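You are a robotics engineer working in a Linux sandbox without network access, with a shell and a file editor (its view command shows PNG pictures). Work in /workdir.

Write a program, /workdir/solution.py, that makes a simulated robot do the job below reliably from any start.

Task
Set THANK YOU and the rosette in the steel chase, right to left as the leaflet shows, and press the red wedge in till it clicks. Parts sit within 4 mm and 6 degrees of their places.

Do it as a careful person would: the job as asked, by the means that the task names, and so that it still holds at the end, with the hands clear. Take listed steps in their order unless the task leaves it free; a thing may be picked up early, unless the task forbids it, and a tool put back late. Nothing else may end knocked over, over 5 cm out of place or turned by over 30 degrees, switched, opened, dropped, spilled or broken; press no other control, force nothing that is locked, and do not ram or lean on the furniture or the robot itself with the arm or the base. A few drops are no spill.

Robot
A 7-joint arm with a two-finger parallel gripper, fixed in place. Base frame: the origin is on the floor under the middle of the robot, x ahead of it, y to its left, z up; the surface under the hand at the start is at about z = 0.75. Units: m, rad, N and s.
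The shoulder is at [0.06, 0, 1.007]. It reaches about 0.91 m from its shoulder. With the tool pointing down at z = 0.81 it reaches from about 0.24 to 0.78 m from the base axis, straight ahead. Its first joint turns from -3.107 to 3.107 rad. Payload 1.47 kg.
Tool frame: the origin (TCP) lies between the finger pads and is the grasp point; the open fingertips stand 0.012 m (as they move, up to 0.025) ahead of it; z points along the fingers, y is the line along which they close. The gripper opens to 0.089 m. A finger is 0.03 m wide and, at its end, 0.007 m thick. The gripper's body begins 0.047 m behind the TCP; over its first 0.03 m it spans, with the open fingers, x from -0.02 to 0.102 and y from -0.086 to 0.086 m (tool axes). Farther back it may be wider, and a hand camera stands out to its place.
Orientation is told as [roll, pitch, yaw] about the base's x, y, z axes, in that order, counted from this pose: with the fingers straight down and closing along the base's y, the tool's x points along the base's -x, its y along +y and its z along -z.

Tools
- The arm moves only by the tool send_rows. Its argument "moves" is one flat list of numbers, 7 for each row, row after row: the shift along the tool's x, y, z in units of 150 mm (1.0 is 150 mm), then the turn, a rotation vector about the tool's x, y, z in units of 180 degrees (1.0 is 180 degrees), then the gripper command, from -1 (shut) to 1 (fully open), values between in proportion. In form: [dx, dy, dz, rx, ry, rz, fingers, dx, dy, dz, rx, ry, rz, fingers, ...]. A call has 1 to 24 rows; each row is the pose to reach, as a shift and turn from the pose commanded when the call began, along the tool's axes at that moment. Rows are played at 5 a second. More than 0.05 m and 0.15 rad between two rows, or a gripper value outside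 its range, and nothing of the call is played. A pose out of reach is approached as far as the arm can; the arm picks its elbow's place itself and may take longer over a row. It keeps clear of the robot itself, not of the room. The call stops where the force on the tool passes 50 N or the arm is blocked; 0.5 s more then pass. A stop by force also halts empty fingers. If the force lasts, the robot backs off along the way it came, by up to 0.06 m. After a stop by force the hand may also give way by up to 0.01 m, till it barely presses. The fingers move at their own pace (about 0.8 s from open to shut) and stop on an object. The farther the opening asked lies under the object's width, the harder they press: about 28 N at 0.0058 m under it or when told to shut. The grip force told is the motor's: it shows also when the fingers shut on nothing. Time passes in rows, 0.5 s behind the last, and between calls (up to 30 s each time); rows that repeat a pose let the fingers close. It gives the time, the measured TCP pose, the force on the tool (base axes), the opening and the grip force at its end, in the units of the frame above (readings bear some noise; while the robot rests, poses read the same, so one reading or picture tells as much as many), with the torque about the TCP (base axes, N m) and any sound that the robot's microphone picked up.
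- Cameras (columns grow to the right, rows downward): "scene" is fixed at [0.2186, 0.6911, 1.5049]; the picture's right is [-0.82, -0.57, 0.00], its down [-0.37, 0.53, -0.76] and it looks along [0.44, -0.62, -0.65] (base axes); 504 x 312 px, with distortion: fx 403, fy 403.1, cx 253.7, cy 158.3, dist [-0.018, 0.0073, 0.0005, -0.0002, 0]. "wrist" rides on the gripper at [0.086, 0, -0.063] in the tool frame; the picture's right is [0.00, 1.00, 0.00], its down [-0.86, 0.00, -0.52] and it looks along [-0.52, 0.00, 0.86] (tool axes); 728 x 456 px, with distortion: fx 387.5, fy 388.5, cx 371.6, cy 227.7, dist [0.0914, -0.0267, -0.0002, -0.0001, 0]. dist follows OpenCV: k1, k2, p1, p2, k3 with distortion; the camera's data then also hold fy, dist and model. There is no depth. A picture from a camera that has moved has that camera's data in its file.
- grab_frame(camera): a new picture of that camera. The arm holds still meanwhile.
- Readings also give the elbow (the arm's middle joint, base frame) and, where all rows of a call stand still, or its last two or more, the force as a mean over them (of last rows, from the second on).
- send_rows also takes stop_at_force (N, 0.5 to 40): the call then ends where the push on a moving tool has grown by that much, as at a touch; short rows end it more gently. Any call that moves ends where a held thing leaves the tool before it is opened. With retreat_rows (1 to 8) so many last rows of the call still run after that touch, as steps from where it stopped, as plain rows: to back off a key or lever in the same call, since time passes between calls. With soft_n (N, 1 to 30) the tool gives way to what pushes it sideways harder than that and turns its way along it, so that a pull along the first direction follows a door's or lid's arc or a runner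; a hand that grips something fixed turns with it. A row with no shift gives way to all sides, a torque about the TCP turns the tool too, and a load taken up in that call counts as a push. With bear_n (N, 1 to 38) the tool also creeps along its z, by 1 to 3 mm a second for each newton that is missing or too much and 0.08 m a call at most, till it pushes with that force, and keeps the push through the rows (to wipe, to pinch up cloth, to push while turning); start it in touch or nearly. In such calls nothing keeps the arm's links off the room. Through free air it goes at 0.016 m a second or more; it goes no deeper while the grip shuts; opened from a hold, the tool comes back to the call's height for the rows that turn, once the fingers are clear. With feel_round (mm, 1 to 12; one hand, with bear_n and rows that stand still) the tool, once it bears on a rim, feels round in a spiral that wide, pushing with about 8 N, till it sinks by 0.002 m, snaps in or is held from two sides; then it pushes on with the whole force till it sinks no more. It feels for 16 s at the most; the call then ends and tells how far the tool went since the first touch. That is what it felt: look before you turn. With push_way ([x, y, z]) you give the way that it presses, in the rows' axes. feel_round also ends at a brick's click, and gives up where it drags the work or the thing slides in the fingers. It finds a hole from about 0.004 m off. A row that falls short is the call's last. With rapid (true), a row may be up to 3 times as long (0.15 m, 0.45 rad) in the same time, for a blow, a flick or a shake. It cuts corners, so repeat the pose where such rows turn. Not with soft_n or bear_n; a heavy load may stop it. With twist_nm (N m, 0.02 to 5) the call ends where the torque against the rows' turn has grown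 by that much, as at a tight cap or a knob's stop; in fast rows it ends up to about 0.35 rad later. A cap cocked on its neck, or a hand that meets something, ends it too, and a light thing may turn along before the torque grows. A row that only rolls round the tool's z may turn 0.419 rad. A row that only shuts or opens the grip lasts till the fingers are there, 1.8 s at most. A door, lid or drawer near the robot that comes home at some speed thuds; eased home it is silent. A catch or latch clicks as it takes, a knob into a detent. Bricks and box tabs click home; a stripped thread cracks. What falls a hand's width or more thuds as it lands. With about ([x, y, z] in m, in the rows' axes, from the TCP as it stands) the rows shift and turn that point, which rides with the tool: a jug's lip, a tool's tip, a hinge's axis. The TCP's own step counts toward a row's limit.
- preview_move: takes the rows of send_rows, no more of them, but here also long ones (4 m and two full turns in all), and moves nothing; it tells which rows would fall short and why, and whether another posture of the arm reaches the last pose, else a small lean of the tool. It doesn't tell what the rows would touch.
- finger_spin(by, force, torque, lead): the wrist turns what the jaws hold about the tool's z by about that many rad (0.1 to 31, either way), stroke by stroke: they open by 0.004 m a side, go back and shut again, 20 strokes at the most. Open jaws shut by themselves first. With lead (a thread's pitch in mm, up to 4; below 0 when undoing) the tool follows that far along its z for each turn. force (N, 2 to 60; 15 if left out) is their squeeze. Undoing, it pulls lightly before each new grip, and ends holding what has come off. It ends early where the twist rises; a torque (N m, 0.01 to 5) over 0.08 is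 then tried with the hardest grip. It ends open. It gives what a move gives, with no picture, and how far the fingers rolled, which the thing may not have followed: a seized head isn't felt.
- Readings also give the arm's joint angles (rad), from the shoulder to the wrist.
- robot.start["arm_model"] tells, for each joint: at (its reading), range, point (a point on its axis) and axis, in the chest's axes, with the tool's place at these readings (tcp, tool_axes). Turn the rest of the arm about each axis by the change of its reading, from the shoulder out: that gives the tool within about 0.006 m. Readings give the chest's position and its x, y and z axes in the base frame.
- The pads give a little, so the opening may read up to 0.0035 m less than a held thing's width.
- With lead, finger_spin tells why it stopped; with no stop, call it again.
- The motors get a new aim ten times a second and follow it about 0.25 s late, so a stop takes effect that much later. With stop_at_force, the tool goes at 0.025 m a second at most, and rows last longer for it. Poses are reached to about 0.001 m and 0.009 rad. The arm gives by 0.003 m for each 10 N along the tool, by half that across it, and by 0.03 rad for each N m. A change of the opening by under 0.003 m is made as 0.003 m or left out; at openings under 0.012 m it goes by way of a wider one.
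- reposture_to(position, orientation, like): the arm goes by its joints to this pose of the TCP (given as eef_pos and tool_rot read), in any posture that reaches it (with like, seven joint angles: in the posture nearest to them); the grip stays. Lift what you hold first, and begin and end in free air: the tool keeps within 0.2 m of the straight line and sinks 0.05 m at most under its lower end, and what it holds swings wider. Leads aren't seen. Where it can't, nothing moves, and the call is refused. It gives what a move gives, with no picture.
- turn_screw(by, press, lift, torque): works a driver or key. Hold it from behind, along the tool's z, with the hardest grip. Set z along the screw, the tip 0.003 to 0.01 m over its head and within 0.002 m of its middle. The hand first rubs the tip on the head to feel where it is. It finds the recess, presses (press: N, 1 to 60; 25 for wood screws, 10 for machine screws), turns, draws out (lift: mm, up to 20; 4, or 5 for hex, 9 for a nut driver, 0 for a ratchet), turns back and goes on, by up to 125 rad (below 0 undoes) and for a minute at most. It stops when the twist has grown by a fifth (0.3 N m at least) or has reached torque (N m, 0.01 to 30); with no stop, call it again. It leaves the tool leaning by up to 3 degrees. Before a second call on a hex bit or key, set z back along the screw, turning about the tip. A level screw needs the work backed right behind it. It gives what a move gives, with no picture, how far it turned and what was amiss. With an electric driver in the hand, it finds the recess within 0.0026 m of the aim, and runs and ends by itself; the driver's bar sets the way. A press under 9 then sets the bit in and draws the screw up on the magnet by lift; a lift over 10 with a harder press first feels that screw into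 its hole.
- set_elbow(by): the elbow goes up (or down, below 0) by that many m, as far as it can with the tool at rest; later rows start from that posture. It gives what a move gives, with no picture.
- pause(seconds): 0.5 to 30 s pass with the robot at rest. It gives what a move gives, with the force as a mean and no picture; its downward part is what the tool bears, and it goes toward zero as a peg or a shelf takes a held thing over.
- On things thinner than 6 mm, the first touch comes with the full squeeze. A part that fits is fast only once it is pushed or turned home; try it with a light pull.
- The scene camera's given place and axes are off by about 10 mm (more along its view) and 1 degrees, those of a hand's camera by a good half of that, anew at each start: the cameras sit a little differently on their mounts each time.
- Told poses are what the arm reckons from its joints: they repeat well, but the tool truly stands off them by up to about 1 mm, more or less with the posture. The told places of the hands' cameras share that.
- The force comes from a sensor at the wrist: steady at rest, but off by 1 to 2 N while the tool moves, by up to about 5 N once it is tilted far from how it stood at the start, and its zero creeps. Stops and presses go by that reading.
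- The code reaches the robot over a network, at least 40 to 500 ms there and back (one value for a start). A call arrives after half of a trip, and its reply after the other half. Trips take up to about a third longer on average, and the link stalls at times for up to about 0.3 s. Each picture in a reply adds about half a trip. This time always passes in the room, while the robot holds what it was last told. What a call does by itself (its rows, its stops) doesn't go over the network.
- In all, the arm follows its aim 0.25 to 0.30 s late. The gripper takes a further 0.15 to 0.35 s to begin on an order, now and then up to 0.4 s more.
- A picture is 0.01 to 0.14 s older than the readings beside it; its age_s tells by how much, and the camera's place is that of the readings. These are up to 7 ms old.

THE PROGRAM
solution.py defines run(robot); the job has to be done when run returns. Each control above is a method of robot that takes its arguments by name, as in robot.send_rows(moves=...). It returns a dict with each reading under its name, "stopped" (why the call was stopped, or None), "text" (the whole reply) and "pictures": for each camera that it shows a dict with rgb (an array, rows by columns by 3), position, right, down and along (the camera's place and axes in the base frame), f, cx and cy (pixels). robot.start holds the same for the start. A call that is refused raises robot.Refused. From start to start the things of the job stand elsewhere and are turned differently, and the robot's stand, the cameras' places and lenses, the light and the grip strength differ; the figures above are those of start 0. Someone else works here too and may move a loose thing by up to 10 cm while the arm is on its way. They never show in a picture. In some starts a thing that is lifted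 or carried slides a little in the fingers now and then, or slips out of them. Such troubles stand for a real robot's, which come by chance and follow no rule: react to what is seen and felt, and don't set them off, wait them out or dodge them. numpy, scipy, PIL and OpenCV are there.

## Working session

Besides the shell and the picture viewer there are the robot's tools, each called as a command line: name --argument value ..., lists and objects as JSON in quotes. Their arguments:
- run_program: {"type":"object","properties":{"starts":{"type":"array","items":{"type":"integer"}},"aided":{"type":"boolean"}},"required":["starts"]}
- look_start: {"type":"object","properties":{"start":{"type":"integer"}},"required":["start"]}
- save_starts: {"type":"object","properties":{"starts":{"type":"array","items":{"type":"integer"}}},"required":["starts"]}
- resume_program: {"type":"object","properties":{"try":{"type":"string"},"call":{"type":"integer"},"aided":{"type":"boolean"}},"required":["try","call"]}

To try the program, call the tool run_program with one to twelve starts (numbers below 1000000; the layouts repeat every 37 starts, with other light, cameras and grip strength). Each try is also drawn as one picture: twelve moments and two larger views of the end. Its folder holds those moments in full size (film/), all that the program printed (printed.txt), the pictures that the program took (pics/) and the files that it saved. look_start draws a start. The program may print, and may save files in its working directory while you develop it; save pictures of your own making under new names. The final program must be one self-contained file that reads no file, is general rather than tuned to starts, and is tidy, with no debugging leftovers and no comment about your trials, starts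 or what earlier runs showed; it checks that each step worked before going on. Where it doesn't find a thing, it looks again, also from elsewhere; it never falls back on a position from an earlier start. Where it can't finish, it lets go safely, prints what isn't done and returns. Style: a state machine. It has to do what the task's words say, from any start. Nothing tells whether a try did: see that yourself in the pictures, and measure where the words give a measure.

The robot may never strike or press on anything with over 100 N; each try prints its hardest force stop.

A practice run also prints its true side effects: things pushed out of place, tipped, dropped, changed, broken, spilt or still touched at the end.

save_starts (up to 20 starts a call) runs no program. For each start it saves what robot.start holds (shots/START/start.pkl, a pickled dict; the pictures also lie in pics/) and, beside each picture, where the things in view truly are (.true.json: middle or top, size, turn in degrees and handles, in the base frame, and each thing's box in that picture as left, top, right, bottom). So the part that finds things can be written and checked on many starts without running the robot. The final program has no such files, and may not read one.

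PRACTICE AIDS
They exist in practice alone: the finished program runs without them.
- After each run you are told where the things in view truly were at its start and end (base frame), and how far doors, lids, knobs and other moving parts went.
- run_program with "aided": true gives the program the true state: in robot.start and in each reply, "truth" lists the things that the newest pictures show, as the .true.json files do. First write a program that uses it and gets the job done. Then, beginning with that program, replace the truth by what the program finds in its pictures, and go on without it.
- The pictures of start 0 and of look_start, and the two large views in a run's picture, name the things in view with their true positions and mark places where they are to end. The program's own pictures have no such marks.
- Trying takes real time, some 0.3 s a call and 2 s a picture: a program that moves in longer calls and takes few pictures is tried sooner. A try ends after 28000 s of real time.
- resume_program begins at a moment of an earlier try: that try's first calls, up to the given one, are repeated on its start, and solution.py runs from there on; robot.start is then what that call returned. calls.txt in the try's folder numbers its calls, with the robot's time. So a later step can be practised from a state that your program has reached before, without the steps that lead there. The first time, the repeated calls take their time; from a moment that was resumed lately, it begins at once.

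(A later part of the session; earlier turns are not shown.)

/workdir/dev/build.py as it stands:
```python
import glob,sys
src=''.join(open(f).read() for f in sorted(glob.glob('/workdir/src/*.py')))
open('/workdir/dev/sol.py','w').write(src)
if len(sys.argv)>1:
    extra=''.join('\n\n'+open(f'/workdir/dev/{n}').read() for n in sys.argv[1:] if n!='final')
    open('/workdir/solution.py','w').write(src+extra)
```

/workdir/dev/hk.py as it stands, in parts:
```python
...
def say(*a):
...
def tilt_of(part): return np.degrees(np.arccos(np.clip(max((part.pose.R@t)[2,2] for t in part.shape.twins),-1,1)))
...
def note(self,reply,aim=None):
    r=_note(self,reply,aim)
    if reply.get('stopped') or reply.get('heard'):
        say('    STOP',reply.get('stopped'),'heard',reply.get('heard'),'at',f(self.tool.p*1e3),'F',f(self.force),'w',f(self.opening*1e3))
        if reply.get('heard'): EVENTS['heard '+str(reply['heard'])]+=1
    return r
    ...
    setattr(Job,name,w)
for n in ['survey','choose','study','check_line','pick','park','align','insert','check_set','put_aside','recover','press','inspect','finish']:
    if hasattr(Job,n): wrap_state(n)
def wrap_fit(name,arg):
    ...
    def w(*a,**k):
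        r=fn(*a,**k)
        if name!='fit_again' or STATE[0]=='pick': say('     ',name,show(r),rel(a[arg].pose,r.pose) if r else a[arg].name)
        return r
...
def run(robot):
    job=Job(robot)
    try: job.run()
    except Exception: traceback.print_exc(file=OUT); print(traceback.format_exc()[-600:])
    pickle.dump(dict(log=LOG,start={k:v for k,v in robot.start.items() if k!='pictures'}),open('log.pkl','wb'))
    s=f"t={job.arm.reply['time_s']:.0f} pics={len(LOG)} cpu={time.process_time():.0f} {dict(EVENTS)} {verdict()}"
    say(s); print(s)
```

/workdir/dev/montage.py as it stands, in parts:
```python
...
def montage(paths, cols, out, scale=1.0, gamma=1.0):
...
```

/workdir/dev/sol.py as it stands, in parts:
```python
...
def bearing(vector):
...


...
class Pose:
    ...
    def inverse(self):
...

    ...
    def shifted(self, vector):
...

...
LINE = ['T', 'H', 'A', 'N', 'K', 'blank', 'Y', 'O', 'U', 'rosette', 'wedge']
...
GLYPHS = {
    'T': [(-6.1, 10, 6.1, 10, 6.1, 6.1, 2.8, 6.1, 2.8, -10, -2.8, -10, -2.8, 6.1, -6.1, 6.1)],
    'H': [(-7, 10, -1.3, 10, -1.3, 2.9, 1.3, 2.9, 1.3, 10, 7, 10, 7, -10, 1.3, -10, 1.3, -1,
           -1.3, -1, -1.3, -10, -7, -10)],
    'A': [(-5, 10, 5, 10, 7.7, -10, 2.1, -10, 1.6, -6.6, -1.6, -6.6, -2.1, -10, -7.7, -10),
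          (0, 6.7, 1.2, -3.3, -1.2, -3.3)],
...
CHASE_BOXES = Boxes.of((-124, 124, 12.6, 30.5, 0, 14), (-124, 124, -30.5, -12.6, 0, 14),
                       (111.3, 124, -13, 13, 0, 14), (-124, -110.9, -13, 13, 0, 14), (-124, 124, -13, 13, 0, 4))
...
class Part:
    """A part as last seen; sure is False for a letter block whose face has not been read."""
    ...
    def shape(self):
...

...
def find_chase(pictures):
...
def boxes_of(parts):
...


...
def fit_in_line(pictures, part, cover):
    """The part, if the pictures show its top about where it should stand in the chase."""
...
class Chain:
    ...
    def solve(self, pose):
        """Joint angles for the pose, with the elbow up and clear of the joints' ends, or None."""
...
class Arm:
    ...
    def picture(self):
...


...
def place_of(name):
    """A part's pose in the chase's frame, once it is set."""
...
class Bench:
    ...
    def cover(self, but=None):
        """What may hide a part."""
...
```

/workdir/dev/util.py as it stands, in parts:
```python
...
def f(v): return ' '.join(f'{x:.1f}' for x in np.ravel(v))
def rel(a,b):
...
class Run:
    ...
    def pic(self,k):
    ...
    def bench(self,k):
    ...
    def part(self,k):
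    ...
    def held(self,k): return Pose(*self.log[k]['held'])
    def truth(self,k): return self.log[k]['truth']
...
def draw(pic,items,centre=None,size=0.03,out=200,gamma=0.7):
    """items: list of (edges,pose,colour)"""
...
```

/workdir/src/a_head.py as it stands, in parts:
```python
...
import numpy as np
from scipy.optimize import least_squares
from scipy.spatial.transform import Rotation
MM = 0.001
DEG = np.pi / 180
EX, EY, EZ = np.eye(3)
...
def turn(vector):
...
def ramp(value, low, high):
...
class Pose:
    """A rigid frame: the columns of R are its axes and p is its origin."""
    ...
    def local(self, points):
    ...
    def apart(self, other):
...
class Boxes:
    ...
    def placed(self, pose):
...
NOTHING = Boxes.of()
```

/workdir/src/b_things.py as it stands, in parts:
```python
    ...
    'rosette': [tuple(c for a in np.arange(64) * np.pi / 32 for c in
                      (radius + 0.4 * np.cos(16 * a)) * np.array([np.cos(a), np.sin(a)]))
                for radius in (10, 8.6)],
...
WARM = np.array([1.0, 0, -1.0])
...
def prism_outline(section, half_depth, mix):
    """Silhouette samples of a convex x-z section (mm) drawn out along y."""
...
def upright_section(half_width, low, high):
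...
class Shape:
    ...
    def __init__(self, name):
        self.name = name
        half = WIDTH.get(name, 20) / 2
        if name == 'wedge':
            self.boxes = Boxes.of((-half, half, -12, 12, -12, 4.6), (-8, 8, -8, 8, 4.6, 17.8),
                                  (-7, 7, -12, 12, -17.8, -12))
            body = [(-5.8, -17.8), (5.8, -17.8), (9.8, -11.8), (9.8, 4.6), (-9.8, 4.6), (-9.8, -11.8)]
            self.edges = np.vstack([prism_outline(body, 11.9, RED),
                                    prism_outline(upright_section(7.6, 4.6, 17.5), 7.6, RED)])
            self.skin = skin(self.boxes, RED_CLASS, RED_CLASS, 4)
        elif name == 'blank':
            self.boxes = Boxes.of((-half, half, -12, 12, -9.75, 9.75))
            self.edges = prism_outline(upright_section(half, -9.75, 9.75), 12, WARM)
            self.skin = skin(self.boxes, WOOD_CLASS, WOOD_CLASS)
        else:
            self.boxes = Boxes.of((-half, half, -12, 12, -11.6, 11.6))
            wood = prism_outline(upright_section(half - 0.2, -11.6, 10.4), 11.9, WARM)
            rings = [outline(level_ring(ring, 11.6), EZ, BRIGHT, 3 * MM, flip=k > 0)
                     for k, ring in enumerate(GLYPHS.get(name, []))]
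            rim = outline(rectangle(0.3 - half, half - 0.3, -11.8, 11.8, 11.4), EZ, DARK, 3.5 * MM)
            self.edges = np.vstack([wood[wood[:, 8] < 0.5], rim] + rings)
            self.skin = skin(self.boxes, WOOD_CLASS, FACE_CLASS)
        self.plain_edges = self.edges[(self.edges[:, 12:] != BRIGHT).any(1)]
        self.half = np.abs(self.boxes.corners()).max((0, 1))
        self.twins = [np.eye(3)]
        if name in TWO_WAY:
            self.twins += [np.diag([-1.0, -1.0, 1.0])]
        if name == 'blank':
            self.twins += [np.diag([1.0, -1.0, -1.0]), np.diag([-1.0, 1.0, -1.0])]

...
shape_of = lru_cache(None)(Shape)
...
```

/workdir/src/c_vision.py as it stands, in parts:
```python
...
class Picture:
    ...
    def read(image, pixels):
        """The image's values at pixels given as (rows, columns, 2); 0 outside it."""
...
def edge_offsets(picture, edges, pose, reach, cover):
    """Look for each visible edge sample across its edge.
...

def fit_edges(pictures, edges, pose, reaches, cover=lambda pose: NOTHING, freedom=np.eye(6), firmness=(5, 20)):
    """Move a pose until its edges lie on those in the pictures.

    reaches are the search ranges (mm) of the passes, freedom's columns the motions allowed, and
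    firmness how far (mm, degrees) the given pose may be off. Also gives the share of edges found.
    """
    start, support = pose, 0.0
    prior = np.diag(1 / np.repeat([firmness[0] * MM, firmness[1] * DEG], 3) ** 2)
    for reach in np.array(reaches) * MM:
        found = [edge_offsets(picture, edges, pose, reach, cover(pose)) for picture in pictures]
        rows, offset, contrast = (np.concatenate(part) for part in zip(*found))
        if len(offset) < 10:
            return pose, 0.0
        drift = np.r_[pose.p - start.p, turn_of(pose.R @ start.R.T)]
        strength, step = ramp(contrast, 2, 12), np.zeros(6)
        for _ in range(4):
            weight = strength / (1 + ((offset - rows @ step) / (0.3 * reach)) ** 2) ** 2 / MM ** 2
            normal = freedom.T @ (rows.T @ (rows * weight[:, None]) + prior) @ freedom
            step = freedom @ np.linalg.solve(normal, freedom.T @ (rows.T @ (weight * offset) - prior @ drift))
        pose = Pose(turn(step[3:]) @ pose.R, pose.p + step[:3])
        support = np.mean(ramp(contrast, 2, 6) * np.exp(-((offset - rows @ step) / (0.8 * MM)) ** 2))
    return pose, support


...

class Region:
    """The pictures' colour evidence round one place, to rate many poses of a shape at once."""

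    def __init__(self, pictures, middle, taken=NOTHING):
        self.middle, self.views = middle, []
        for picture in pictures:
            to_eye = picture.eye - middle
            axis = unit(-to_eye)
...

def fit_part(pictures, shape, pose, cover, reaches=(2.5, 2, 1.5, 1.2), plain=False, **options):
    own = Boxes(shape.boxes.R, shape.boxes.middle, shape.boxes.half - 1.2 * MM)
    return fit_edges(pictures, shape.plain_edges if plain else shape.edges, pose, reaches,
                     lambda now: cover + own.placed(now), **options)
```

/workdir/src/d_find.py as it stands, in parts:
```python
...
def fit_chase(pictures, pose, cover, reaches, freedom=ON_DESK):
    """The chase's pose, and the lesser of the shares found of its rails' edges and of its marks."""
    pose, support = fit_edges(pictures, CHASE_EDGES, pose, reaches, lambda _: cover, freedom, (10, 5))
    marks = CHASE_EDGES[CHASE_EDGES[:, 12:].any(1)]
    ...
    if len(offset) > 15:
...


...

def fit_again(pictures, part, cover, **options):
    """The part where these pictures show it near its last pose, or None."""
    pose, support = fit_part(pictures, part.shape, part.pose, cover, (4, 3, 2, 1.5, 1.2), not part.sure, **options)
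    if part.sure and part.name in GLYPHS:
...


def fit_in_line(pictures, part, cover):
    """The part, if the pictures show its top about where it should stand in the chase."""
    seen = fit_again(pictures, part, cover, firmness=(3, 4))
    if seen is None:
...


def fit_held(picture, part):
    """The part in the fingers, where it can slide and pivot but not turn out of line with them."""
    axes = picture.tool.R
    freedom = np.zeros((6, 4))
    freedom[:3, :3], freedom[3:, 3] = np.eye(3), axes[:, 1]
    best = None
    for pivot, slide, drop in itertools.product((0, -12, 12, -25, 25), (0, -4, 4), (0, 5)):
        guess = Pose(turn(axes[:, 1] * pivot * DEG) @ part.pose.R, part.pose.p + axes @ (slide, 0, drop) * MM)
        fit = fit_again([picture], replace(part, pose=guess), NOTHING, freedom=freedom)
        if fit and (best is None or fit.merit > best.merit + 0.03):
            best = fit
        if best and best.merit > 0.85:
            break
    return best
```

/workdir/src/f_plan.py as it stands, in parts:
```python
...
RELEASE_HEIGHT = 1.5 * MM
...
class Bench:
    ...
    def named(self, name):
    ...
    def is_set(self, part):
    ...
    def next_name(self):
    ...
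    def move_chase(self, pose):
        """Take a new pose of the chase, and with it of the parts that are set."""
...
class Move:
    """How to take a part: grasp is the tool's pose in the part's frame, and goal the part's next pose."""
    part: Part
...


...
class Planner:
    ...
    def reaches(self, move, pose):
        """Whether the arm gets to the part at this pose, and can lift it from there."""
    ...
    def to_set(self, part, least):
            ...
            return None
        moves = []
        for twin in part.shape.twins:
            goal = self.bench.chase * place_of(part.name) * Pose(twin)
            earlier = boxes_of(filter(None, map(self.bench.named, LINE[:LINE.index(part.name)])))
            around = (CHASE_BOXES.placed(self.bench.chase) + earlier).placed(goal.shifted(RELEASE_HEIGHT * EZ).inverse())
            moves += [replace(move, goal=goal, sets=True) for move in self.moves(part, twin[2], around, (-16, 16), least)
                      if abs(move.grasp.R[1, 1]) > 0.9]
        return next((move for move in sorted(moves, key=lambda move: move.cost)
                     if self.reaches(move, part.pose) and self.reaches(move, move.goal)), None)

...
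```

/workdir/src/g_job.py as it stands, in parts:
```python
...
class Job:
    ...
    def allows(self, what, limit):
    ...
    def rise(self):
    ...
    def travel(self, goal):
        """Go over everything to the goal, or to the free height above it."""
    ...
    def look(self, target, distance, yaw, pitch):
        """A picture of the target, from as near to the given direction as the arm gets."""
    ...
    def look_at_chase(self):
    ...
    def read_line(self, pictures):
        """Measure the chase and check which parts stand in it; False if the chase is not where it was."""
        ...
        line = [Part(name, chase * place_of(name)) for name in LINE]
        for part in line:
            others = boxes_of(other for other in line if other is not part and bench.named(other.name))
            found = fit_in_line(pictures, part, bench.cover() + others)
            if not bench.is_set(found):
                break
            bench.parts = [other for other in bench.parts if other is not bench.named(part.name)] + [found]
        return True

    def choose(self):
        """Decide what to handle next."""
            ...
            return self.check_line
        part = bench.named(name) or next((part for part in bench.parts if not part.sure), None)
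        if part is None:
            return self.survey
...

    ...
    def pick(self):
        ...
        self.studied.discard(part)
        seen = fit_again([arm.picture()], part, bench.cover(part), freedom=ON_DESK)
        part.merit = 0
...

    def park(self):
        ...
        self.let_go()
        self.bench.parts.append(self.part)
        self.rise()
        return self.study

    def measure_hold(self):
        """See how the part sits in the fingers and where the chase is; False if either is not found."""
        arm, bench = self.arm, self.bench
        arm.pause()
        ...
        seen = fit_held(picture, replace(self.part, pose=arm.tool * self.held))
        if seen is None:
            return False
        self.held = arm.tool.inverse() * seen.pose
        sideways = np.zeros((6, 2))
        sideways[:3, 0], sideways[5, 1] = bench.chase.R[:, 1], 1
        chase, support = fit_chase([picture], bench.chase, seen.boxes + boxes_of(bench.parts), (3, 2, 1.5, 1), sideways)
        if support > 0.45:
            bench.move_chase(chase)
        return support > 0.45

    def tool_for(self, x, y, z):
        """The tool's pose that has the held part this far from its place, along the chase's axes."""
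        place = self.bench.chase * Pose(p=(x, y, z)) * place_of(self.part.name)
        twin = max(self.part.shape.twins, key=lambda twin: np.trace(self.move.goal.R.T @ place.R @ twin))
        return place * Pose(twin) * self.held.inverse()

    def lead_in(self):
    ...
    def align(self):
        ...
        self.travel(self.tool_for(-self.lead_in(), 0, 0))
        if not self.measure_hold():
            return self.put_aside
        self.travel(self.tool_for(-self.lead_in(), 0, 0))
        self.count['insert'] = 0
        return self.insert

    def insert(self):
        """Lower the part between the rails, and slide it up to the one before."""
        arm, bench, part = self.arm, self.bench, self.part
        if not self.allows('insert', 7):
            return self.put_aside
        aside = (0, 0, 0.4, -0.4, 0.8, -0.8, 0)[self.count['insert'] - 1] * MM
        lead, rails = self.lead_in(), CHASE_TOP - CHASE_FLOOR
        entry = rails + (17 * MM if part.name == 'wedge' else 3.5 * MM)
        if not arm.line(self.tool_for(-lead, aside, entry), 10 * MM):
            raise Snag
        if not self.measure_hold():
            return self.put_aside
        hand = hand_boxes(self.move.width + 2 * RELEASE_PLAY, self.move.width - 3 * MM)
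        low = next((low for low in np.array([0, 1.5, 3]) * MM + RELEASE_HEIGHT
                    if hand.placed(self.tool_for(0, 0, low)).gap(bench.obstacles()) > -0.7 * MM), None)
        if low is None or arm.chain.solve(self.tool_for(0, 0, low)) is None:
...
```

```bash
cd /workdir; python3 - <<'E'
def sub(path,a,b):
    s=open(path).read()
    assert s.count(a)==1,(path,a,s.count(a))
    open(path,'w').write(s.replace(a,b))
s=open('src/c_vision.py').read()
i=s.index('def fit_edges('); j=s.index('class Region:')
s=s[:i]+'''def leeway(shifts, turns, axes=np.eye(3)):
    """How far a pose may well be off along (mm) and about (degrees) the axes, as columns of motions."""
    return block_diag(axes * shifts * MM, axes * turns * DEG)


ANY_WAY = leeway(5, 20)
ON_DESK = leeway((8, 8, 0), (0, 0, 10))


def fit_edges(pictures, edges, pose, reaches, cover=lambda pose: NOTHING, freedom=ANY_WAY):
    """Move a pose until its edges lie on those in the pictures; also gives the share of edges found.

    reaches are the search ranges (mm) of the passes.
    """
    drift, support = np.zeros(6), 0.0
    for reach in np.array(reaches) * MM:
        found = [edge_offsets(picture, edges, pose, reach, cover(pose)) for picture in pictures]
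        rows, offset, contrast = (np.concatenate(part) for part in zip(*found))
        if len(offset) < 10:
            return pose, 0.0
        rows, strength, step = rows @ freedom, ramp(contrast, 2, 12), np.zeros(6)
        for _ in range(4):
            weight = strength / (1 + ((offset - rows @ step) / (0.3 * reach)) ** 2) ** 2 / MM ** 2
            step = np.linalg.solve(rows.T @ (rows * weight[:, None]) + np.eye(6), rows.T @ (weight * offset) - drift)
        drift, motion = drift + step, freedom @ step
        pose = Pose(turn(motion[3:]) @ pose.R, pose.p + motion[:3])
        support = np.mean(ramp(contrast, 2, 6) * np.exp(-((offset - rows @ step) / (0.8 * MM)) ** 2))
    return pose, support


'''+s[j:]
open('src/c_vision.py','w').write(s)
sub('src/a_head.py','from scipy.optimize','from scipy.linalg import block_diag\nfrom scipy.optimize')
sub('src/d_find.py','lambda _: cover, freedom, (10, 5))','lambda _: cover, freedom)')
sub('src/b_things.py','np.array([np.cos(a), np.sin(a)]))','np.array([np.cos(a), 0.955 * np.sin(a)]))')
sub('src/b_things.py','prism_outline(upright_section(half, -9.75, 9.75), 12, WARM)','prism_outline(upright_section(half - 0.2, -9.6, 9.5), 11.8, WARM)')
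sub('src/b_things.py','upright_section(half - 0.2, -11.6, 10.4), 11.9, WARM)','upright_section(half - 0.2, -11.5, 10.1), 11.85, WARM)')
sub('src/g_job.py','''        sideways = np.zeros((6, 2))
        sideways[:3, 0], sideways[5, 1] = bench.chase.R[:, 1], 1
''','''        sideways = leeway((0, 5, 0), (0, 0, 3), bench.chase.R)
''')
s=open('src/d_find.py').read()
i=s.index('def fit_held(')
s=s[:i]+'''def fit_held(picture, part):
    """The part in the fingers, where it can slide and pivot but not turn out of line with them."""
    axes, fits = picture.tool.R, []
    for pivot, drop in itertools.product((0, -12, 12, -25, 25), (0, 4, -4, 8)):
        guess = Pose(turn(axes[:, 1] * pivot * DEG) @ part.pose.R, part.pose.p - drop * MM * EZ)
        fit = fit_again([picture], replace(part, pose=guess), NOTHING, leeway((0.6, 1.5, 2), (0, 4, 0), axes))
        if fit:
            distance, angle = fit.pose.apart(part.pose)
            if distance < 1.8 * MM and angle < 3 * DEG and fit.merit > 0.7:
                return fit
            fits.append((fit.merit - 0.01 * distance / MM - 0.002 * angle / DEG, fit))
    return max(fits, key=lambda entry: entry[0])[1] if fits else None
'''
s=s.replace('def fit_again(pictures, part, cover, **options):','def fit_again(pictures, part, cover, freedom):').replace('not part.sure, **options)','not part.sure, freedom)').replace('cover, firmness=(3, 4))','cover, leeway((2, 2, 1), 3))')
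open('src/d_find.py','w').write(s)
sub('src/c_vision.py','plain=False, **options):','plain=False, freedom=ANY_WAY):')
sub('src/c_vision.py','own.placed(now), **options)','own.placed(now), freedom)')
sub('src/g_job.py','bench.cover(part), freedom=ON_DESK)','bench.cover(part), ON_DESK)')
E
python3 dev/build.py; cd dev; cat > t13.py <<'E'
from util import *
import sys
R=Run((int(sys.argv[1]),int(sys.argv[2]))); H=None
for k,e in enumerate(R.log):
    if e['state'] in('align','insert'):
        p=R.pic(k); part=R.part(k)
        if e['state']=='align': H=R.held(k)
        part.pose=p.tool*H; t=time.time(); s=fit_held(p,part); T=R.truth(k)[part.name]
        print(k,part.name,s and rel(part.pose,s.pose),s and round(s.merit,2),'| true',f(part.pose.local(T['centre'])*1e3),T['tilt'],'/',s and round(np.degrees(np.arccos(abs(s.pose.R[2,2])))),round(time.time()-t,1))
E
python3 t13.py 16 1
cat > v3.py <<'E'
from util import *
R=Run((16,1)); ims=[]
for k in (129,130,150,151):
    p=R.pic(k); b=R.bench(k); pose=b.chase*place_of('blank')
    ims.append(draw(p,[(shape_of('blank').edges,pose,(0,255,0))],pose.p,0.05,400,1))
montage(ims,4,'m1.png')
E
python3 v3.py
```

```text
31 T -0.2 -0.1 1.2 / 0.0 -0.2 -0.0 0.86 | true -0.4 0.0 -0.1 1 / 0 0.0
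32 T -0.1 -0.0 0.9 / -0.0 -0.3 0.0 0.87 | true -0.3 0.3 0.2 1 / 0 0.0
35 H 0.0 0.1 0.1 / -0.0 -0.0 -0.0 0.73 | true -0.0 -0.4 -0.0 1 / 0 0.0
36 H 0.0 0.1 -0.1 / 0.0 0.1 -0.0 0.89 | true 0.2 -0.0 -0.1 0 / 0 0.0
39 A 0.0 -0.2 -0.0 / -0.0 0.6 -0.0 0.79 | true -0.3 0.0 0.2 0 / 0 0.0
40 A 0.0 -0.2 0.1 / 0.0 0.6 0.0 0.89 | true -0.8 -0.4 0.7 1 / 0 0.0
41 A 0.0 -0.3 0.1 / -0.0 0.5 0.0 0.88 | true 0.1 -0.4 0.8 1 / 0 0.0
58 N 0.0 0.0 0.1 / -0.0 0.3 -0.0 0.83 | true -0.3 -0.0 0.6 0 / 0 0.0
59 N 0.0 0.4 0.3 / -0.0 0.6 0.0 0.87 | true -0.1 0.0 0.3 0 / 0 0.0
62 K -0.0 0.1 -0.1 / -0.0 0.7 -0.0 0.79 | true 0.3 -0.2 -0.4 1 / 1 0.0
63 K -0.0 0.1 -0.3 / 0.0 0.5 0.0 0.88 | true -0.5 -0.7 -0.5 0 / 0 0.0
69 blank -0.1 -0.1 -0.6 / -0.0 -0.7 0.0 0.99 | true -0.2 0.1 -0.4 1 / 1 0.0
70 blank -0.1 0.1 -0.6 / -0.0 -1.2 0.0 0.95 | true 0.0 0.5 -0.3 3 / 2 0.0
73 Y 0.1 0.1 0.6 / 0.0 0.8 -0.0 0.76 | true 0.4 -0.0 0.7 1 / 1 0.0
74 Y 0.1 -0.1 0.5 / 0.0 0.4 -0.0 0.72 | true 0.2 0.3 0.6 1 / 1 0.0
80 Y 0.0 0.0 -0.1 / 0.0 0.8 -0.0 0.8 | true -0.2 0.3 -0.2 1 / 1 0.0
81 Y 0.0 -0.0 0.3 / 0.0 0.5 -0.0 0.76 | true -0.1 -0.2 0.6 1 / 1 0.0
84 O -0.0 0.3 0.6 / -0.0 -0.3 0.0 0.91 | true -0.2 0.0 -0.0 1 / 0 0.0
85 O -0.1 0.3 0.8 / 0.0 0.0 -0.0 0.9 | true 0.1 -0.1 0.1 1 / 0 0.0
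88 U -0.0 0.0 0.1 / -0.0 -0.2 -0.0 0.86 | true -0.7 0.0 0.5 0 / 0 0.0
89 U -0.0 0.0 0.3 / -0.0 -0.4 -0.0 0.84 | true -1.1 0.1 0.5 0 / 0 0.0
92 rosette -0.1 0.7 0.9 / 0.0 -0.0 -0.0 0.77 | true 0.1 0.1 0.1 1 / 0 0.0
93 rosette -0.2 0.4 0.6 / -0.0 -0.1 -0.0 0.86 | true -0.5 -0.3 0.3 6 / 6 0.0
94 rosette -0.2 0.4 0.7 / 0.0 -0.2 0.0 0.85 | true -0.5 -0.4 0.5 8 / 8 0.0
95 rosette -0.2 0.1 0.6 / 0.0 -0.2 0.0 0.86 | true -0.6 -0.4 0.1 8 / 8 0.0
96 rosette -0.2 0.4 0.9 / 0.0 -0.2 0.0 0.86 | true -0.0 -0.3 0.6 9 / 9 0.0
97 rosette -0.2 0.3 0.9 / -0.0 -0.2 -0.0 0.85 | true -0.0 0.4 0.5 9 / 9 0.0
98 rosette -0.2 0.4 0.6 / -0.0 -0.2 -0.0 0.86 | true 0.0 0.4 0.3 9 / 9 0.0
99 rosette -0.1 0.0 0.4 / -0.0 -0.1 0.0 0.86 | true 0.1 -0.6 0.3 9 / 8 0.0
108 rosette -0.0 0.4 -0.3 / -0.0 0.8 -0.0 0.77 | true 0.0 0.4 -0.5 1 / 1 0.0
109 rosette -0.1 0.3 0.1 / -0.0 0.8 0.0 0.86 | true 0.2 -0.5 -0.1 4 / 4 0.0
114 rosette 0.0 0.1 -0.4 / 0.0 0.3 -0.0 0.8 | true 0.7 0.5 0.5 0 / 0 0.0
115 rosette 0.1 0.2 -0.3 / -0.0 0.1 -0.0 0.87 | true 0.8 0.2 0.1 7 / 7 0.0
116 rosette 0.1 0.4 -0.5 / -0.0 -0.2 -0.0 0.86 | true 0.7 0.1 0.3 9 / 9 0.0
117 rosette 0.0 0.2 -0.3 / 0.0 0.0 0.0 0.86 | true 0.6 -0.2 0.1 10 / 10 0.0
118 rosette 0.1 0.2 -0.1 / -0.0 -0.3 0.0 0.85 | true 0.9 -0.5 0.4 10 / 10 0.0
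119 rosette 0.0 0.3 -0.3 / -0.0 0.0 -0.0 0.86 | true 1.1 -0.5 0.1 10 / 10 0.0
120 rosette 0.0 0.4 -0.2 / -0.0 -0.1 -0.0 0.86 | true 0.5 0.3 0.2 10 / 10 0.0
121 rosette 0.1 0.3 -0.3 / 0.0 0.0 0.0 0.86 | true 0.2 -0.1 0.4 10 / 10 0.0
126 rosette -0.1 0.3 0.7 / -0.0 0.5 -0.0 0.76 | true -0.7 -0.4 -0.4 1 / 1 0.0
127 rosette -0.2 0.3 0.5 / -0.0 1.1 -0.0 0.85 | true -0.6 -0.5 -0.1 3 / 2 0.0
146 wedge -0.1 0.1 0.4 / 0.0 -0.1 -0.0 0.79 | true -1.3 -0.8 -0.3 1 / 0 0.0
147 wedge -0.0 0.3 -0.0 / 0.0 0.0 -0.0 0.62 | true -0.7 -0.0 0.4 2 / 1 0.2
148 wedge -0.1 0.2 0.4 / -0.0 0.3 0.0 0.65 | true -1.2 -0.0 0.1 1 / 1 0.2
```

View /workdir/dev/m1.png

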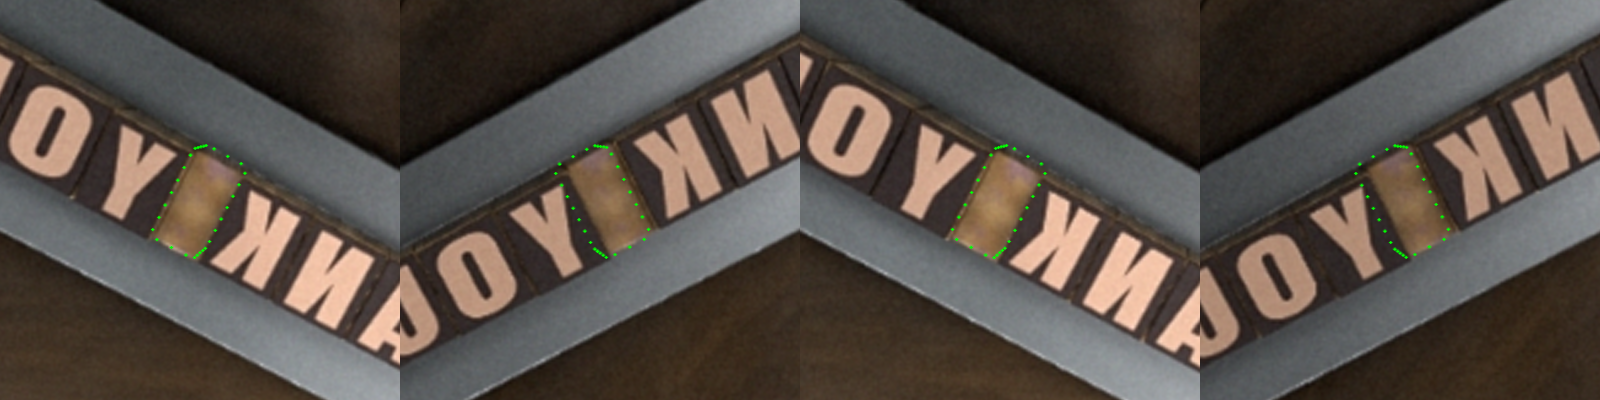

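```bash
cd /workdir; python3 - <<'E'
def sub(path,a,b):
    s=open(path).read()
    assert s.count(a)==1,(path,a,s.count(a))
    open(path,'w').write(s.replace(a,b))
G='src/g_job.py'
sub(G,'''        for part in line:
            others = boxes_of(other for other in line if other is not part and bench.named(other.name))
            found = fit_in_line(pictures, part, bench.cover() + others)
            if not bench.is_set(found):
                break
            bench.parts = [other for other in bench.parts if other is not bench.named(part.name)] + [found]
''','''        for part in line:
            neighbours = boxes_of(other for other in line[:-1] if other is not part)
            found = fit_in_line(pictures, part, CHASE_BOXES[:4].placed(chase) + neighbours)
            if bench.is_set(found):
                bench.parts = [other for other in bench.parts if other.name != part.name] + [found]
''')
sub(G,'''        part = bench.named(name) or next((part for part in bench.parts if not part.sure), None)
''','''        unread = [part for part in bench.parts if not part.sure and name in GLYPHS]
        part = bench.named(name) or max(unread, key=lambda part: part.name == name, default=None)
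''')
sub(G,'''        self.bench.parts.append(self.part)
        self.rise()
        return self.study
''','''        self.bench.parts.append(self.part)
        self.rise()
        if not self.part.sure:
            return self.study
        self.studied.add(self.part)
        return self.choose
''')
sub(G,'''        """See how the part sits in the fingers and where the chase is; False if either is not found."""
''','''        """See how the part sits in the fingers and where the chase is; gives the next state if either is lost."""
''')
sub(G,'''        if seen is None:
            return False
        self.held = arm''','''        if seen is None:
            return self.put_aside
        self.held = arm''')
sub(G,'''        if support > 0.45:
            bench.move_chase(chase)
        return support > 0.45
''','''        if support < 0.45:
            return self.seek_chase
        bench.move_chase(chase)
        return None
''')
sub(G,'''        if not self.measure_hold():
            return self.put_aside
        self.travel(self.tool_for(-self.lead_in(), 0, 0))
        self.count['insert'] = 0
        return self.insert
''','''        self.count['insert'] = 0
        return self.measure_hold() or self.insert

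    def seek_chase(self):
        """Find the chase anew, with the part still in the fingers."""
        bench = self.bench
        if not self.allows('seek chase', 6):
            return self.put_aside
        pictures = [picture for aside in (0.5, -0.5)
                    for picture in self.look(bench.chase.p, 0.36, bearing(bench.chase.p) + aside, 0.45)]
        chase = find_chase(pictures) if pictures else None
        if chase is None:
            return self.put_aside
        bench.move_chase(chase)
        if not self.read_line(self.look_at_chase()) or bench.next_name() != self.part.name:
            return self.put_aside
        return self.align if self.planner.reaches(self.move, chase * self.move.goal) else self.put_aside
''')
sub(G,'''        if not self.measure_hold():
            return self.put_aside
        hand = hand''','''        trouble = self.measure_hold()
        if trouble:
            return trouble
        hand = hand''')
sub(G,'''        place = self.bench.chase * Pose(p=(x, y, z)) * place_of(self.part.name)
        twin = max(self.part.shape.twins, key=lambda twin: np.trace(self.move.goal.R.T @ place.R @ twin))
        return place * Pose(twin) * self.held.inverse()
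''','''        return self.bench.chase * Pose(p=(x, y, z)) * self.move.goal * self.held.inverse()
''')
F='src/f_plan.py'
sub(F,'''    """How to take a part: grasp is the tool's pose in the part's frame, and goal the part's next pose."""''','''    """How to take a part and where to.

    grasp is the tool's pose in the part's frame; goal is the part's next pose, in the chase's frame if the move sets it.
    """''')
sub(F,'''        moves = []
        for twin in part.shape.twins:
            goal = self.bench.chase * place_of(part.name) * Pose(twin)
            earlier = boxes_of(filter(None, map(self.bench.named, LINE[:LINE.index(part.name)])))
            around = (CHASE_BOXES.placed(self.bench.chase) + earlier).placed(goal.shifted(RELEASE_HEIGHT * EZ).inverse())
''','''        moves, chase = [], self.bench.chase
        line = CHASE_BOXES + boxes_of(Part(name, place_of(name)) for name in LINE[:LINE.index(part.name)])
        for twin in part.shape.twins:
            goal = place_of(part.name) * Pose(twin)
            around = line.placed(goal.shifted(RELEASE_HEIGHT * EZ).inverse())
''')
sub(F,'self.reaches(move, move.goal)), None)','self.reaches(move, chase * move.goal)), None)')
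H='dev/hk.py'
sub(H,"say('    STOP',reply.get('stopped'),","say('    STOP',str(reply.get('stopped')).replace('stopped in ','').split(';')[0].replace('the force on the tool changed by as much as was asked','FORCE'),")
sub(H,'''        if name!='fit_again' or STATE[0]=='pick': say(''','''        if name=='fit_held' and a[1].name in TRUTH:
            d=(TRUTH[a[1].name]['centre']-a[1].pose.p)@a[0].tool.R*1e3; dt=TRUTH[a[1].name]['tilt']; dt=min(dt,180-dt)-tilt_of(a[1])
            if np.linalg.norm(d)>1.8 or abs(dt)>2.5: say('      SLID',f(d),f(dt)); EVENTS['slid']+=1
        if name=='fit_in_line' and STATE[0]!='check_set': return r
        if name!='fit_again' or STATE[0]=='pick': say(''')
sub(H,"'align','insert',","'align','seek_chase','insert',")
sub(H,"{dict(EVENTS)}","{ {k:v for k,v in EVENTS.items() if k not in('choose','finish','inspect','check_line')} }")
E
cat > dev/lg.sh <<'E'
#!/bin/bash
# lg.sh RUN [from-time] [to-time]: compact log
awk -v a=${2:-0} -v b=${3:-99999} '/^[0-9]+s /{t=$1+0} t>=a&&t<=b' /workdir/runs/$1*/log.txt | grep -v "fit_chase.* 0\.[6789][0-9]*$" | tr '\n' '~' | sed 's/~    pic / #/g; s/~    grip / g/g; s/ J3=[-0-9.]*//g; s/~[0-9]*s choose[^~]*//g' | tr '~' '\n' | sed 's/^  */ /' | cut -c1-210
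E
chmod +x dev/lg.sh; python3 dev/build.py hk.py
```

```text
(no output)
```

run_program --starts '[0,2,11,24]' --aided true

```text
start 0: the program ran to its end; ended at 783 s after 433 calls; force stops 0; side effects: none; picture: runs/017_start0/film.png
truly, at the start (base frame, m): steel chase middle [0.495, 0.057, 0.757], turned -111.0 degrees; letter t block middle [0.639, -0.093, 0.762], turned 99.0 degrees; letter h block middle [0.743, 0.052, 0.77], turned -90.0 degrees; letter a block middle [0.753, 0.142, 0.77], turned 169.0 degrees; letter n block middle [0.701, -0.095, 0.762], turned -179.0 degrees; letter k block middle [0.743, 0.0, 0.77], turned -90.0 degrees; blank space block middle [0.679, 0.141, 0.768], turned 121.0 degrees; letter y block middle [0.694, 0.21, 0.76], turned 91.0 degrees; letter o block middle [0.637, 0.214, 0.761], turned 82.0 degrees; letter u block middle [0.696, -0.056, 0.77], turned 100.0 degrees; rosette block middle [0.691, -0.003, 0.77], turned 45.0 degrees; locking wedge middle [0.63, -0.036, 0.768], turned 78.0 degrees; rocker blotter middle [0.58, -0.365, 0.778], turned -84.0 degrees; phrase stamp middle [0.68, -0.335, 0.794], turned -95.0 degrees; invoice middle [0.655, -0.175, 0.75], its own corners [[0.546, -0.107, 0.75], [0.554, -0.255, 0.75], [0.764, -0.244, 0.75], [0.756, -0.096, 0.75]], 100% lying open; phrase stamp wheel middle [0.68, -0.339, 0.762], turned to 0.0 degrees (shut 0.0, open 270.0)
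truly, at the end (base frame, m): steel chase middle [0.495, 0.057, 0.757], turned -111.0 degrees; letter t block middle [0.458, -0.038, 0.766], turned -111.0 degrees; letter h block middle [0.465, -0.02, 0.766], turned -111.0 degrees; letter a block middle [0.473, -0.002, 0.766], turned -111.0 degrees; letter n block middle [0.48, 0.018, 0.766], turned -111.0 degrees; letter k block middle [0.487, 0.036, 0.766], turned -111.0 degrees; blank space block middle [0.493, 0.052, 0.764], turned -111.0 degrees; letter y block middle [0.499, 0.068, 0.766], turned -111.0 degrees; letter o block middle [0.506, 0.087, 0.766], turned 69.0 degrees; letter u block middle [0.514, 0.106, 0.766], turned -111.0 degrees; rosette block middle [0.523, 0.128, 0.766], turned -111.0 degrees; locking wedge middle [0.531, 0.151, 0.772], turned -111.0 degrees; letter r block middle [0.687, 0.104, 0.77], turned -90.0 degrees; letter s block middle [0.687, 0.052, 0.77], turned -90.0 degrees; type board middle [0.687, 0.052, 0.755], turned -90.0 degrees; letter e block middle [0.743, 0.104, 0.77], turned -90.0 degrees
truly, parts that move: phrase stamp wheel turns from 0 (shut) to 270 (open) degrees: 0 at the start, 0 to 0 on the way, 0 at the end; red ink pad lid turns from 0 (shut) to 125 (open) degrees: -0 at the start, -0 to -0 on the way, -0 at the end
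t=783 pics=88 cpu=50 {'survey': 1, 'pick': 19, 'align': 15, 'slid': 7, 'insert': 15, 'check_set': 11, 'study': 5, 'put_aside': 4, 'park': 7, 'reposture': 3, 'press': 1, 'heard snap': 1} ALL SET

start 2: the program ran to its end; ended at 716 s after 421 calls; force stops 0; side effects: none; picture: runs/017_start2/film.png
truly, at the start (base frame, m): steel chase middle [0.495, 0.017, 0.757], turned -99.0 degrees; letter t block middle [0.633, 0.058, 0.77], turned -139.0 degrees; letter h block middle [0.743, 0.002, 0.77], turned -90.0 degrees; letter a block middle [0.749, 0.097, 0.77], turned 127.0 degrees; letter n block middle [0.743, -0.102, 0.77], turned -90.0 degrees; letter k block middle [0.743, -0.05, 0.77], turned -90.0 degrees; blank space block middle [0.637, -0.054, 0.768], turned -90.0 degrees; letter y block middle [0.636, -0.02, 0.77], turned -155.0 degrees; letter o block middle [0.687, 0.106, 0.77], turned -90.0 degrees; letter u block middle [0.678, -0.138, 0.767], turned 48.0 degrees; rosette block middle [0.645, 0.151, 0.765], turned 15.0 degrees; locking wedge middle [0.63, -0.139, 0.765], turned -72.0 degrees; letter r block middle [0.687, 0.054, 0.77], turned -90.0 degrees; letter s block middle [0.687, 0.002, 0.77], turned -90.0 degrees; type board middle [0.687, 0.002, 0.755], turned -90.0 degrees; letter e block middle [0.743, 0.054, 0.77], turned -90.0 degrees
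truly, at the end (base frame, m): steel chase middle [0.495, 0.017, 0.757], turned -99.0 degrees; letter t block middle [0.48, -0.084, 0.766], turned -99.0 degrees; letter h block middle [0.483, -0.065, 0.766], turned -98.0 degrees; letter a block middle [0.486, -0.044, 0.766], turned -98.0 degrees; letter n block middle [0.489, -0.024, 0.766], turned 82.0 degrees; letter k block middle [0.492, -0.004, 0.766], turned -98.0 degrees; blank space block middle [0.494, 0.012, 0.764], turned -98.0 degrees; letter y block middle [0.497, 0.028, 0.766], turned -98.0 degrees; letter o block middle [0.5, 0.049, 0.766], turned -98.0 degrees; letter u block middle [0.503, 0.07, 0.766], turned -98.0 degrees; rosette block middle [0.507, 0.093, 0.766], turned 81.0 degrees; locking wedge middle [0.51, 0.116, 0.772], turned -99.0 degrees; letter r block middle [0.687, 0.054, 0.77], turned -90.0 degrees; letter s block middle [0.687, 0.002, 0.77], turned -90.0 degrees; type board middle [0.687, 0.002, 0.755], turned -90.0 degrees; letter e block middle [0.743, 0.054, 0.77], turned -90.0 degrees
truly, parts that move: red ink pad lid turns from 0 (shut) to 125 (open) degrees: -0 at the start, -0 to -0 on the way, -0 at the end; phrase stamp wheel turns from 0 (shut) to 270 (open) degrees: 0 at the start, 0 to 0 on the way, 0 at the end
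t=716 pics=90 cpu=44 {'survey': 1, 'reposture': 3, 'pick': 17, 'align': 16, 'insert': 14, 'check_set': 11, 'exc': 2, 'recover': 2, 'study': 6, 'put_aside': 3, 'park': 4, 'slid': 1, 'press': 1, 'heard snap': 1} ALL SET

start 11: the program ran to its end; ended at 457 s after 213 calls; force stops 0; side effects: none; picture: runs/017_start11/film.png
truly, at the start (base frame, m): steel chase middle [0.46, 0.038, 0.757], turned -104.0 degrees; letter t block middle [0.674, -0.096, 0.765], turned -154.0 degrees; letter h block middle [0.69, 0.07, 0.77], turned 95.0 degrees; letter a block middle [0.738, 0.149, 0.765], turned 1.0 degrees; letter n block middle [0.693, -0.052, 0.77], turned -90.0 degrees; letter k block middle [0.693, 0.0, 0.77], turned -90.0 degrees; blank space block middle [0.693, 0.201, 0.756], turned -98.0 degrees; letter y block middle [0.595, 0.159, 0.77], turned 169.0 degrees; letter o block middle [0.584, 0.05, 0.77], turned 115.0 degrees; letter u block middle [0.572, -0.019, 0.77], turned 141.0 degrees; rosette block middle [0.683, 0.14, 0.77], turned 4.0 degrees; locking wedge middle [0.582, -0.093, 0.764], turned -83.0 degrees; letter r block middle [0.637, 0.104, 0.77], turned -90.0 degrees; letter s block middle [0.637, 0.052, 0.77], turned -90.0 degrees; type board middle [0.637, 0.052, 0.755], turned -90.0 degrees; letter e block middle [0.693, 0.104, 0.77], turned -90.0 degrees
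truly, at the end (base frame, m): steel chase middle [0.46, 0.038, 0.757], turned -104.0 degrees; letter t block middle [0.436, -0.061, 0.766], turned -104.0 degrees; letter h block middle [0.44, -0.042, 0.766], turned -104.0 degrees; letter a block middle [0.738, 0.149, 0.765], turned 1.0 degrees; letter n block middle [0.693, -0.052, 0.77], turned -90.0 degrees; letter k block middle [0.693, 0.0, 0.77], turned -90.0 degrees; blank space block middle [0.693, 0.201, 0.756], turned -98.0 degrees; letter y block middle [0.595, 0.159, 0.77], turned 169.0 degrees; letter o block middle [0.584, 0.05, 0.77], turned 115.0 degrees; letter u block middle [0.572, -0.019, 0.77], turned 141.0 degrees; rosette block middle [0.683, 0.14, 0.77], turned 4.0 degrees; locking wedge middle [0.582, -0.093, 0.764], turned -83.0 degrees; letter e block middle [0.693, 0.104, 0.77], turned -90.0 degrees; clear hood middle [0.802, 0.052, 0.784], turned -90.0 degrees; letter r block middle [0.637, 0.104, 0.77], turned -90.0 degrees; letter s block middle [0.637, 0.052, 0.77], turned -90.0 degrees
truly, parts that move: red ink pad lid turns from 0 (shut) to 125 (open) degrees: -0 at the start, -0 to -0 on the way, -0 at the end
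Not done: not seen set in the chase: A, N, K, blank, Y, O, U, rosette, wedge.
Not done: the wedge has not clicked home.
t=457 pics=76 cpu=92 {'survey': 7, 'reposture': 3, 'study': 7, 'pick': 2, 'align': 2, 'slid': 1, 'insert': 2, 'check_set': 2, 'exc': 6, 'recover': 6} OFF: A -237.4 242.9 -0.6 y105 t26; N -10.7 247.9 4.4 y14 t0; K -41.0 235.3 4.4 y14 t0; blank -219.8 186.6 -7.7 y6 t89; Y -139.2 101.7 4.4 y-87 t0; O -10.0 117.4 4.4 y39 t0; U 80.5 122.5 4.4 y-115 t0; rosette -76.9 191.7 4.4 y-72 t0; wedge 197.9 150.1 -7.8 y21 t101

start 24: the program ran to its end; ended at 695 s after 436 calls; force stops 0; side effects: none; picture: runs/017_start24/film.png
truly, at the start (base frame, m): steel chase middle [0.499, -0.02, 0.757], turned -107.0 degrees; letter t block middle [0.636, 0.015, 0.77], turned -63.0 degrees; letter h block middle [0.743, 0.002, 0.77], turned -90.0 degrees; letter a block middle [0.743, 0.106, 0.77], turned -90.0 degrees; letter n block middle [0.792, -0.097, 0.763], turned 1.0 degrees; letter k block middle [0.743, -0.05, 0.77], turned -90.0 degrees; blank space block middle [0.648, -0.039, 0.768], turned 164.0 degrees; letter y block middle [0.63, 0.125, 0.77], turned -87.0 degrees; letter o block middle [0.698, 0.15, 0.765], turned 31.0 degrees; letter u block middle [0.687, -0.102, 0.77], turned -90.0 degrees; rosette block middle [0.631, 0.054, 0.77], turned -90.0 degrees; locking wedge middle [0.638, -0.142, 0.763], turned -93.0 degrees; invoice middle [0.655, -0.232, 0.75], its own corners [[0.544, -0.167, 0.75], [0.556, -0.315, 0.75], [0.766, -0.297, 0.75], [0.753, -0.149, 0.75]], 100% lying open; phrase stamp middle [0.68, -0.385, 0.794], turned -95.0 degrees; rocker blotter middle [0.58, -0.415, 0.778], turned -84.0 degrees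; letter s block middle [0.687, 0.002, 0.77], turned -90.0 degrees
truly, at the end (base frame, m): steel chase middle [0.499, -0.02, 0.757], turned -107.0 degrees; letter h block middle [0.475, -0.1, 0.766], turned -107.0 degrees; letter a block middle [0.482, -0.08, 0.766], turned -107.0 degrees; letter n block middle [0.488, -0.06, 0.766], turned 73.0 degrees; letter k block middle [0.494, -0.041, 0.766], turned -107.0 degrees; blank space block middle [0.431, 0.174, 0.76], turned -83.0 degrees; letter y block middle [0.63, 0.125, 0.77], turned -87.0 degrees; letter o block middle [0.698, 0.15, 0.765], turned 31.0 degrees; letter u block middle [0.687, -0.102, 0.77], turned -90.0 degrees; rosette block middle [0.631, 0.054, 0.77], turned -90.0 degrees; locking wedge middle [0.638, -0.142, 0.763], turned -93.0 degrees; letter r block middle [0.687, 0.054, 0.77], turned -90.0 degrees; stamped sheet middle [0.722, 0.26, 0.75], its own corners [[0.574, 0.365, 0.75], [0.573, 0.155, 0.75], [0.87, 0.154, 0.75], [0.871, 0.364, 0.75]], 100% lying open; letter s block middle [0.687, 0.002, 0.77], turned -90.0 degrees; type board middle [0.687, 0.002, 0.755], turned -90.0 degrees; letter e block middle [0.743, 0.054, 0.77], turned -90.0 degrees
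truly, parts that move: red ink pad lid turns from 0 (shut) to 125 (open) degrees: -0 at the start, -0 to -0 on the way, -0 at the end; phrase stamp wheel turns from 0 (shut) to 270 (open) degrees: 0 at the start, 0 to 0 on the way, 0 at the end
Not done: not seen set in the chase: blank, Y, O, U, rosette, wedge.
Not done: the wedge has not clicked home.
t=695 pics=84 cpu=50 {'survey': 1, 'pick': 23, 'align': 19, 'slid': 6, 'insert': 13, 'check_set': 5, 'study': 5, 'park': 16, 'put_aside': 14} OFF: blank -5.6 1.0 14.3 y0 t0; Y -166.1 82.9 4.4 y20 t0; O -189.2 140.6 -0.6 y-42 t23; U 75.8 203.8 4.4 y17 t0; rosette -33.4 104.6 4.4 y17 t0; wedge 176.3 168.6 -8.8 y14 t72
```

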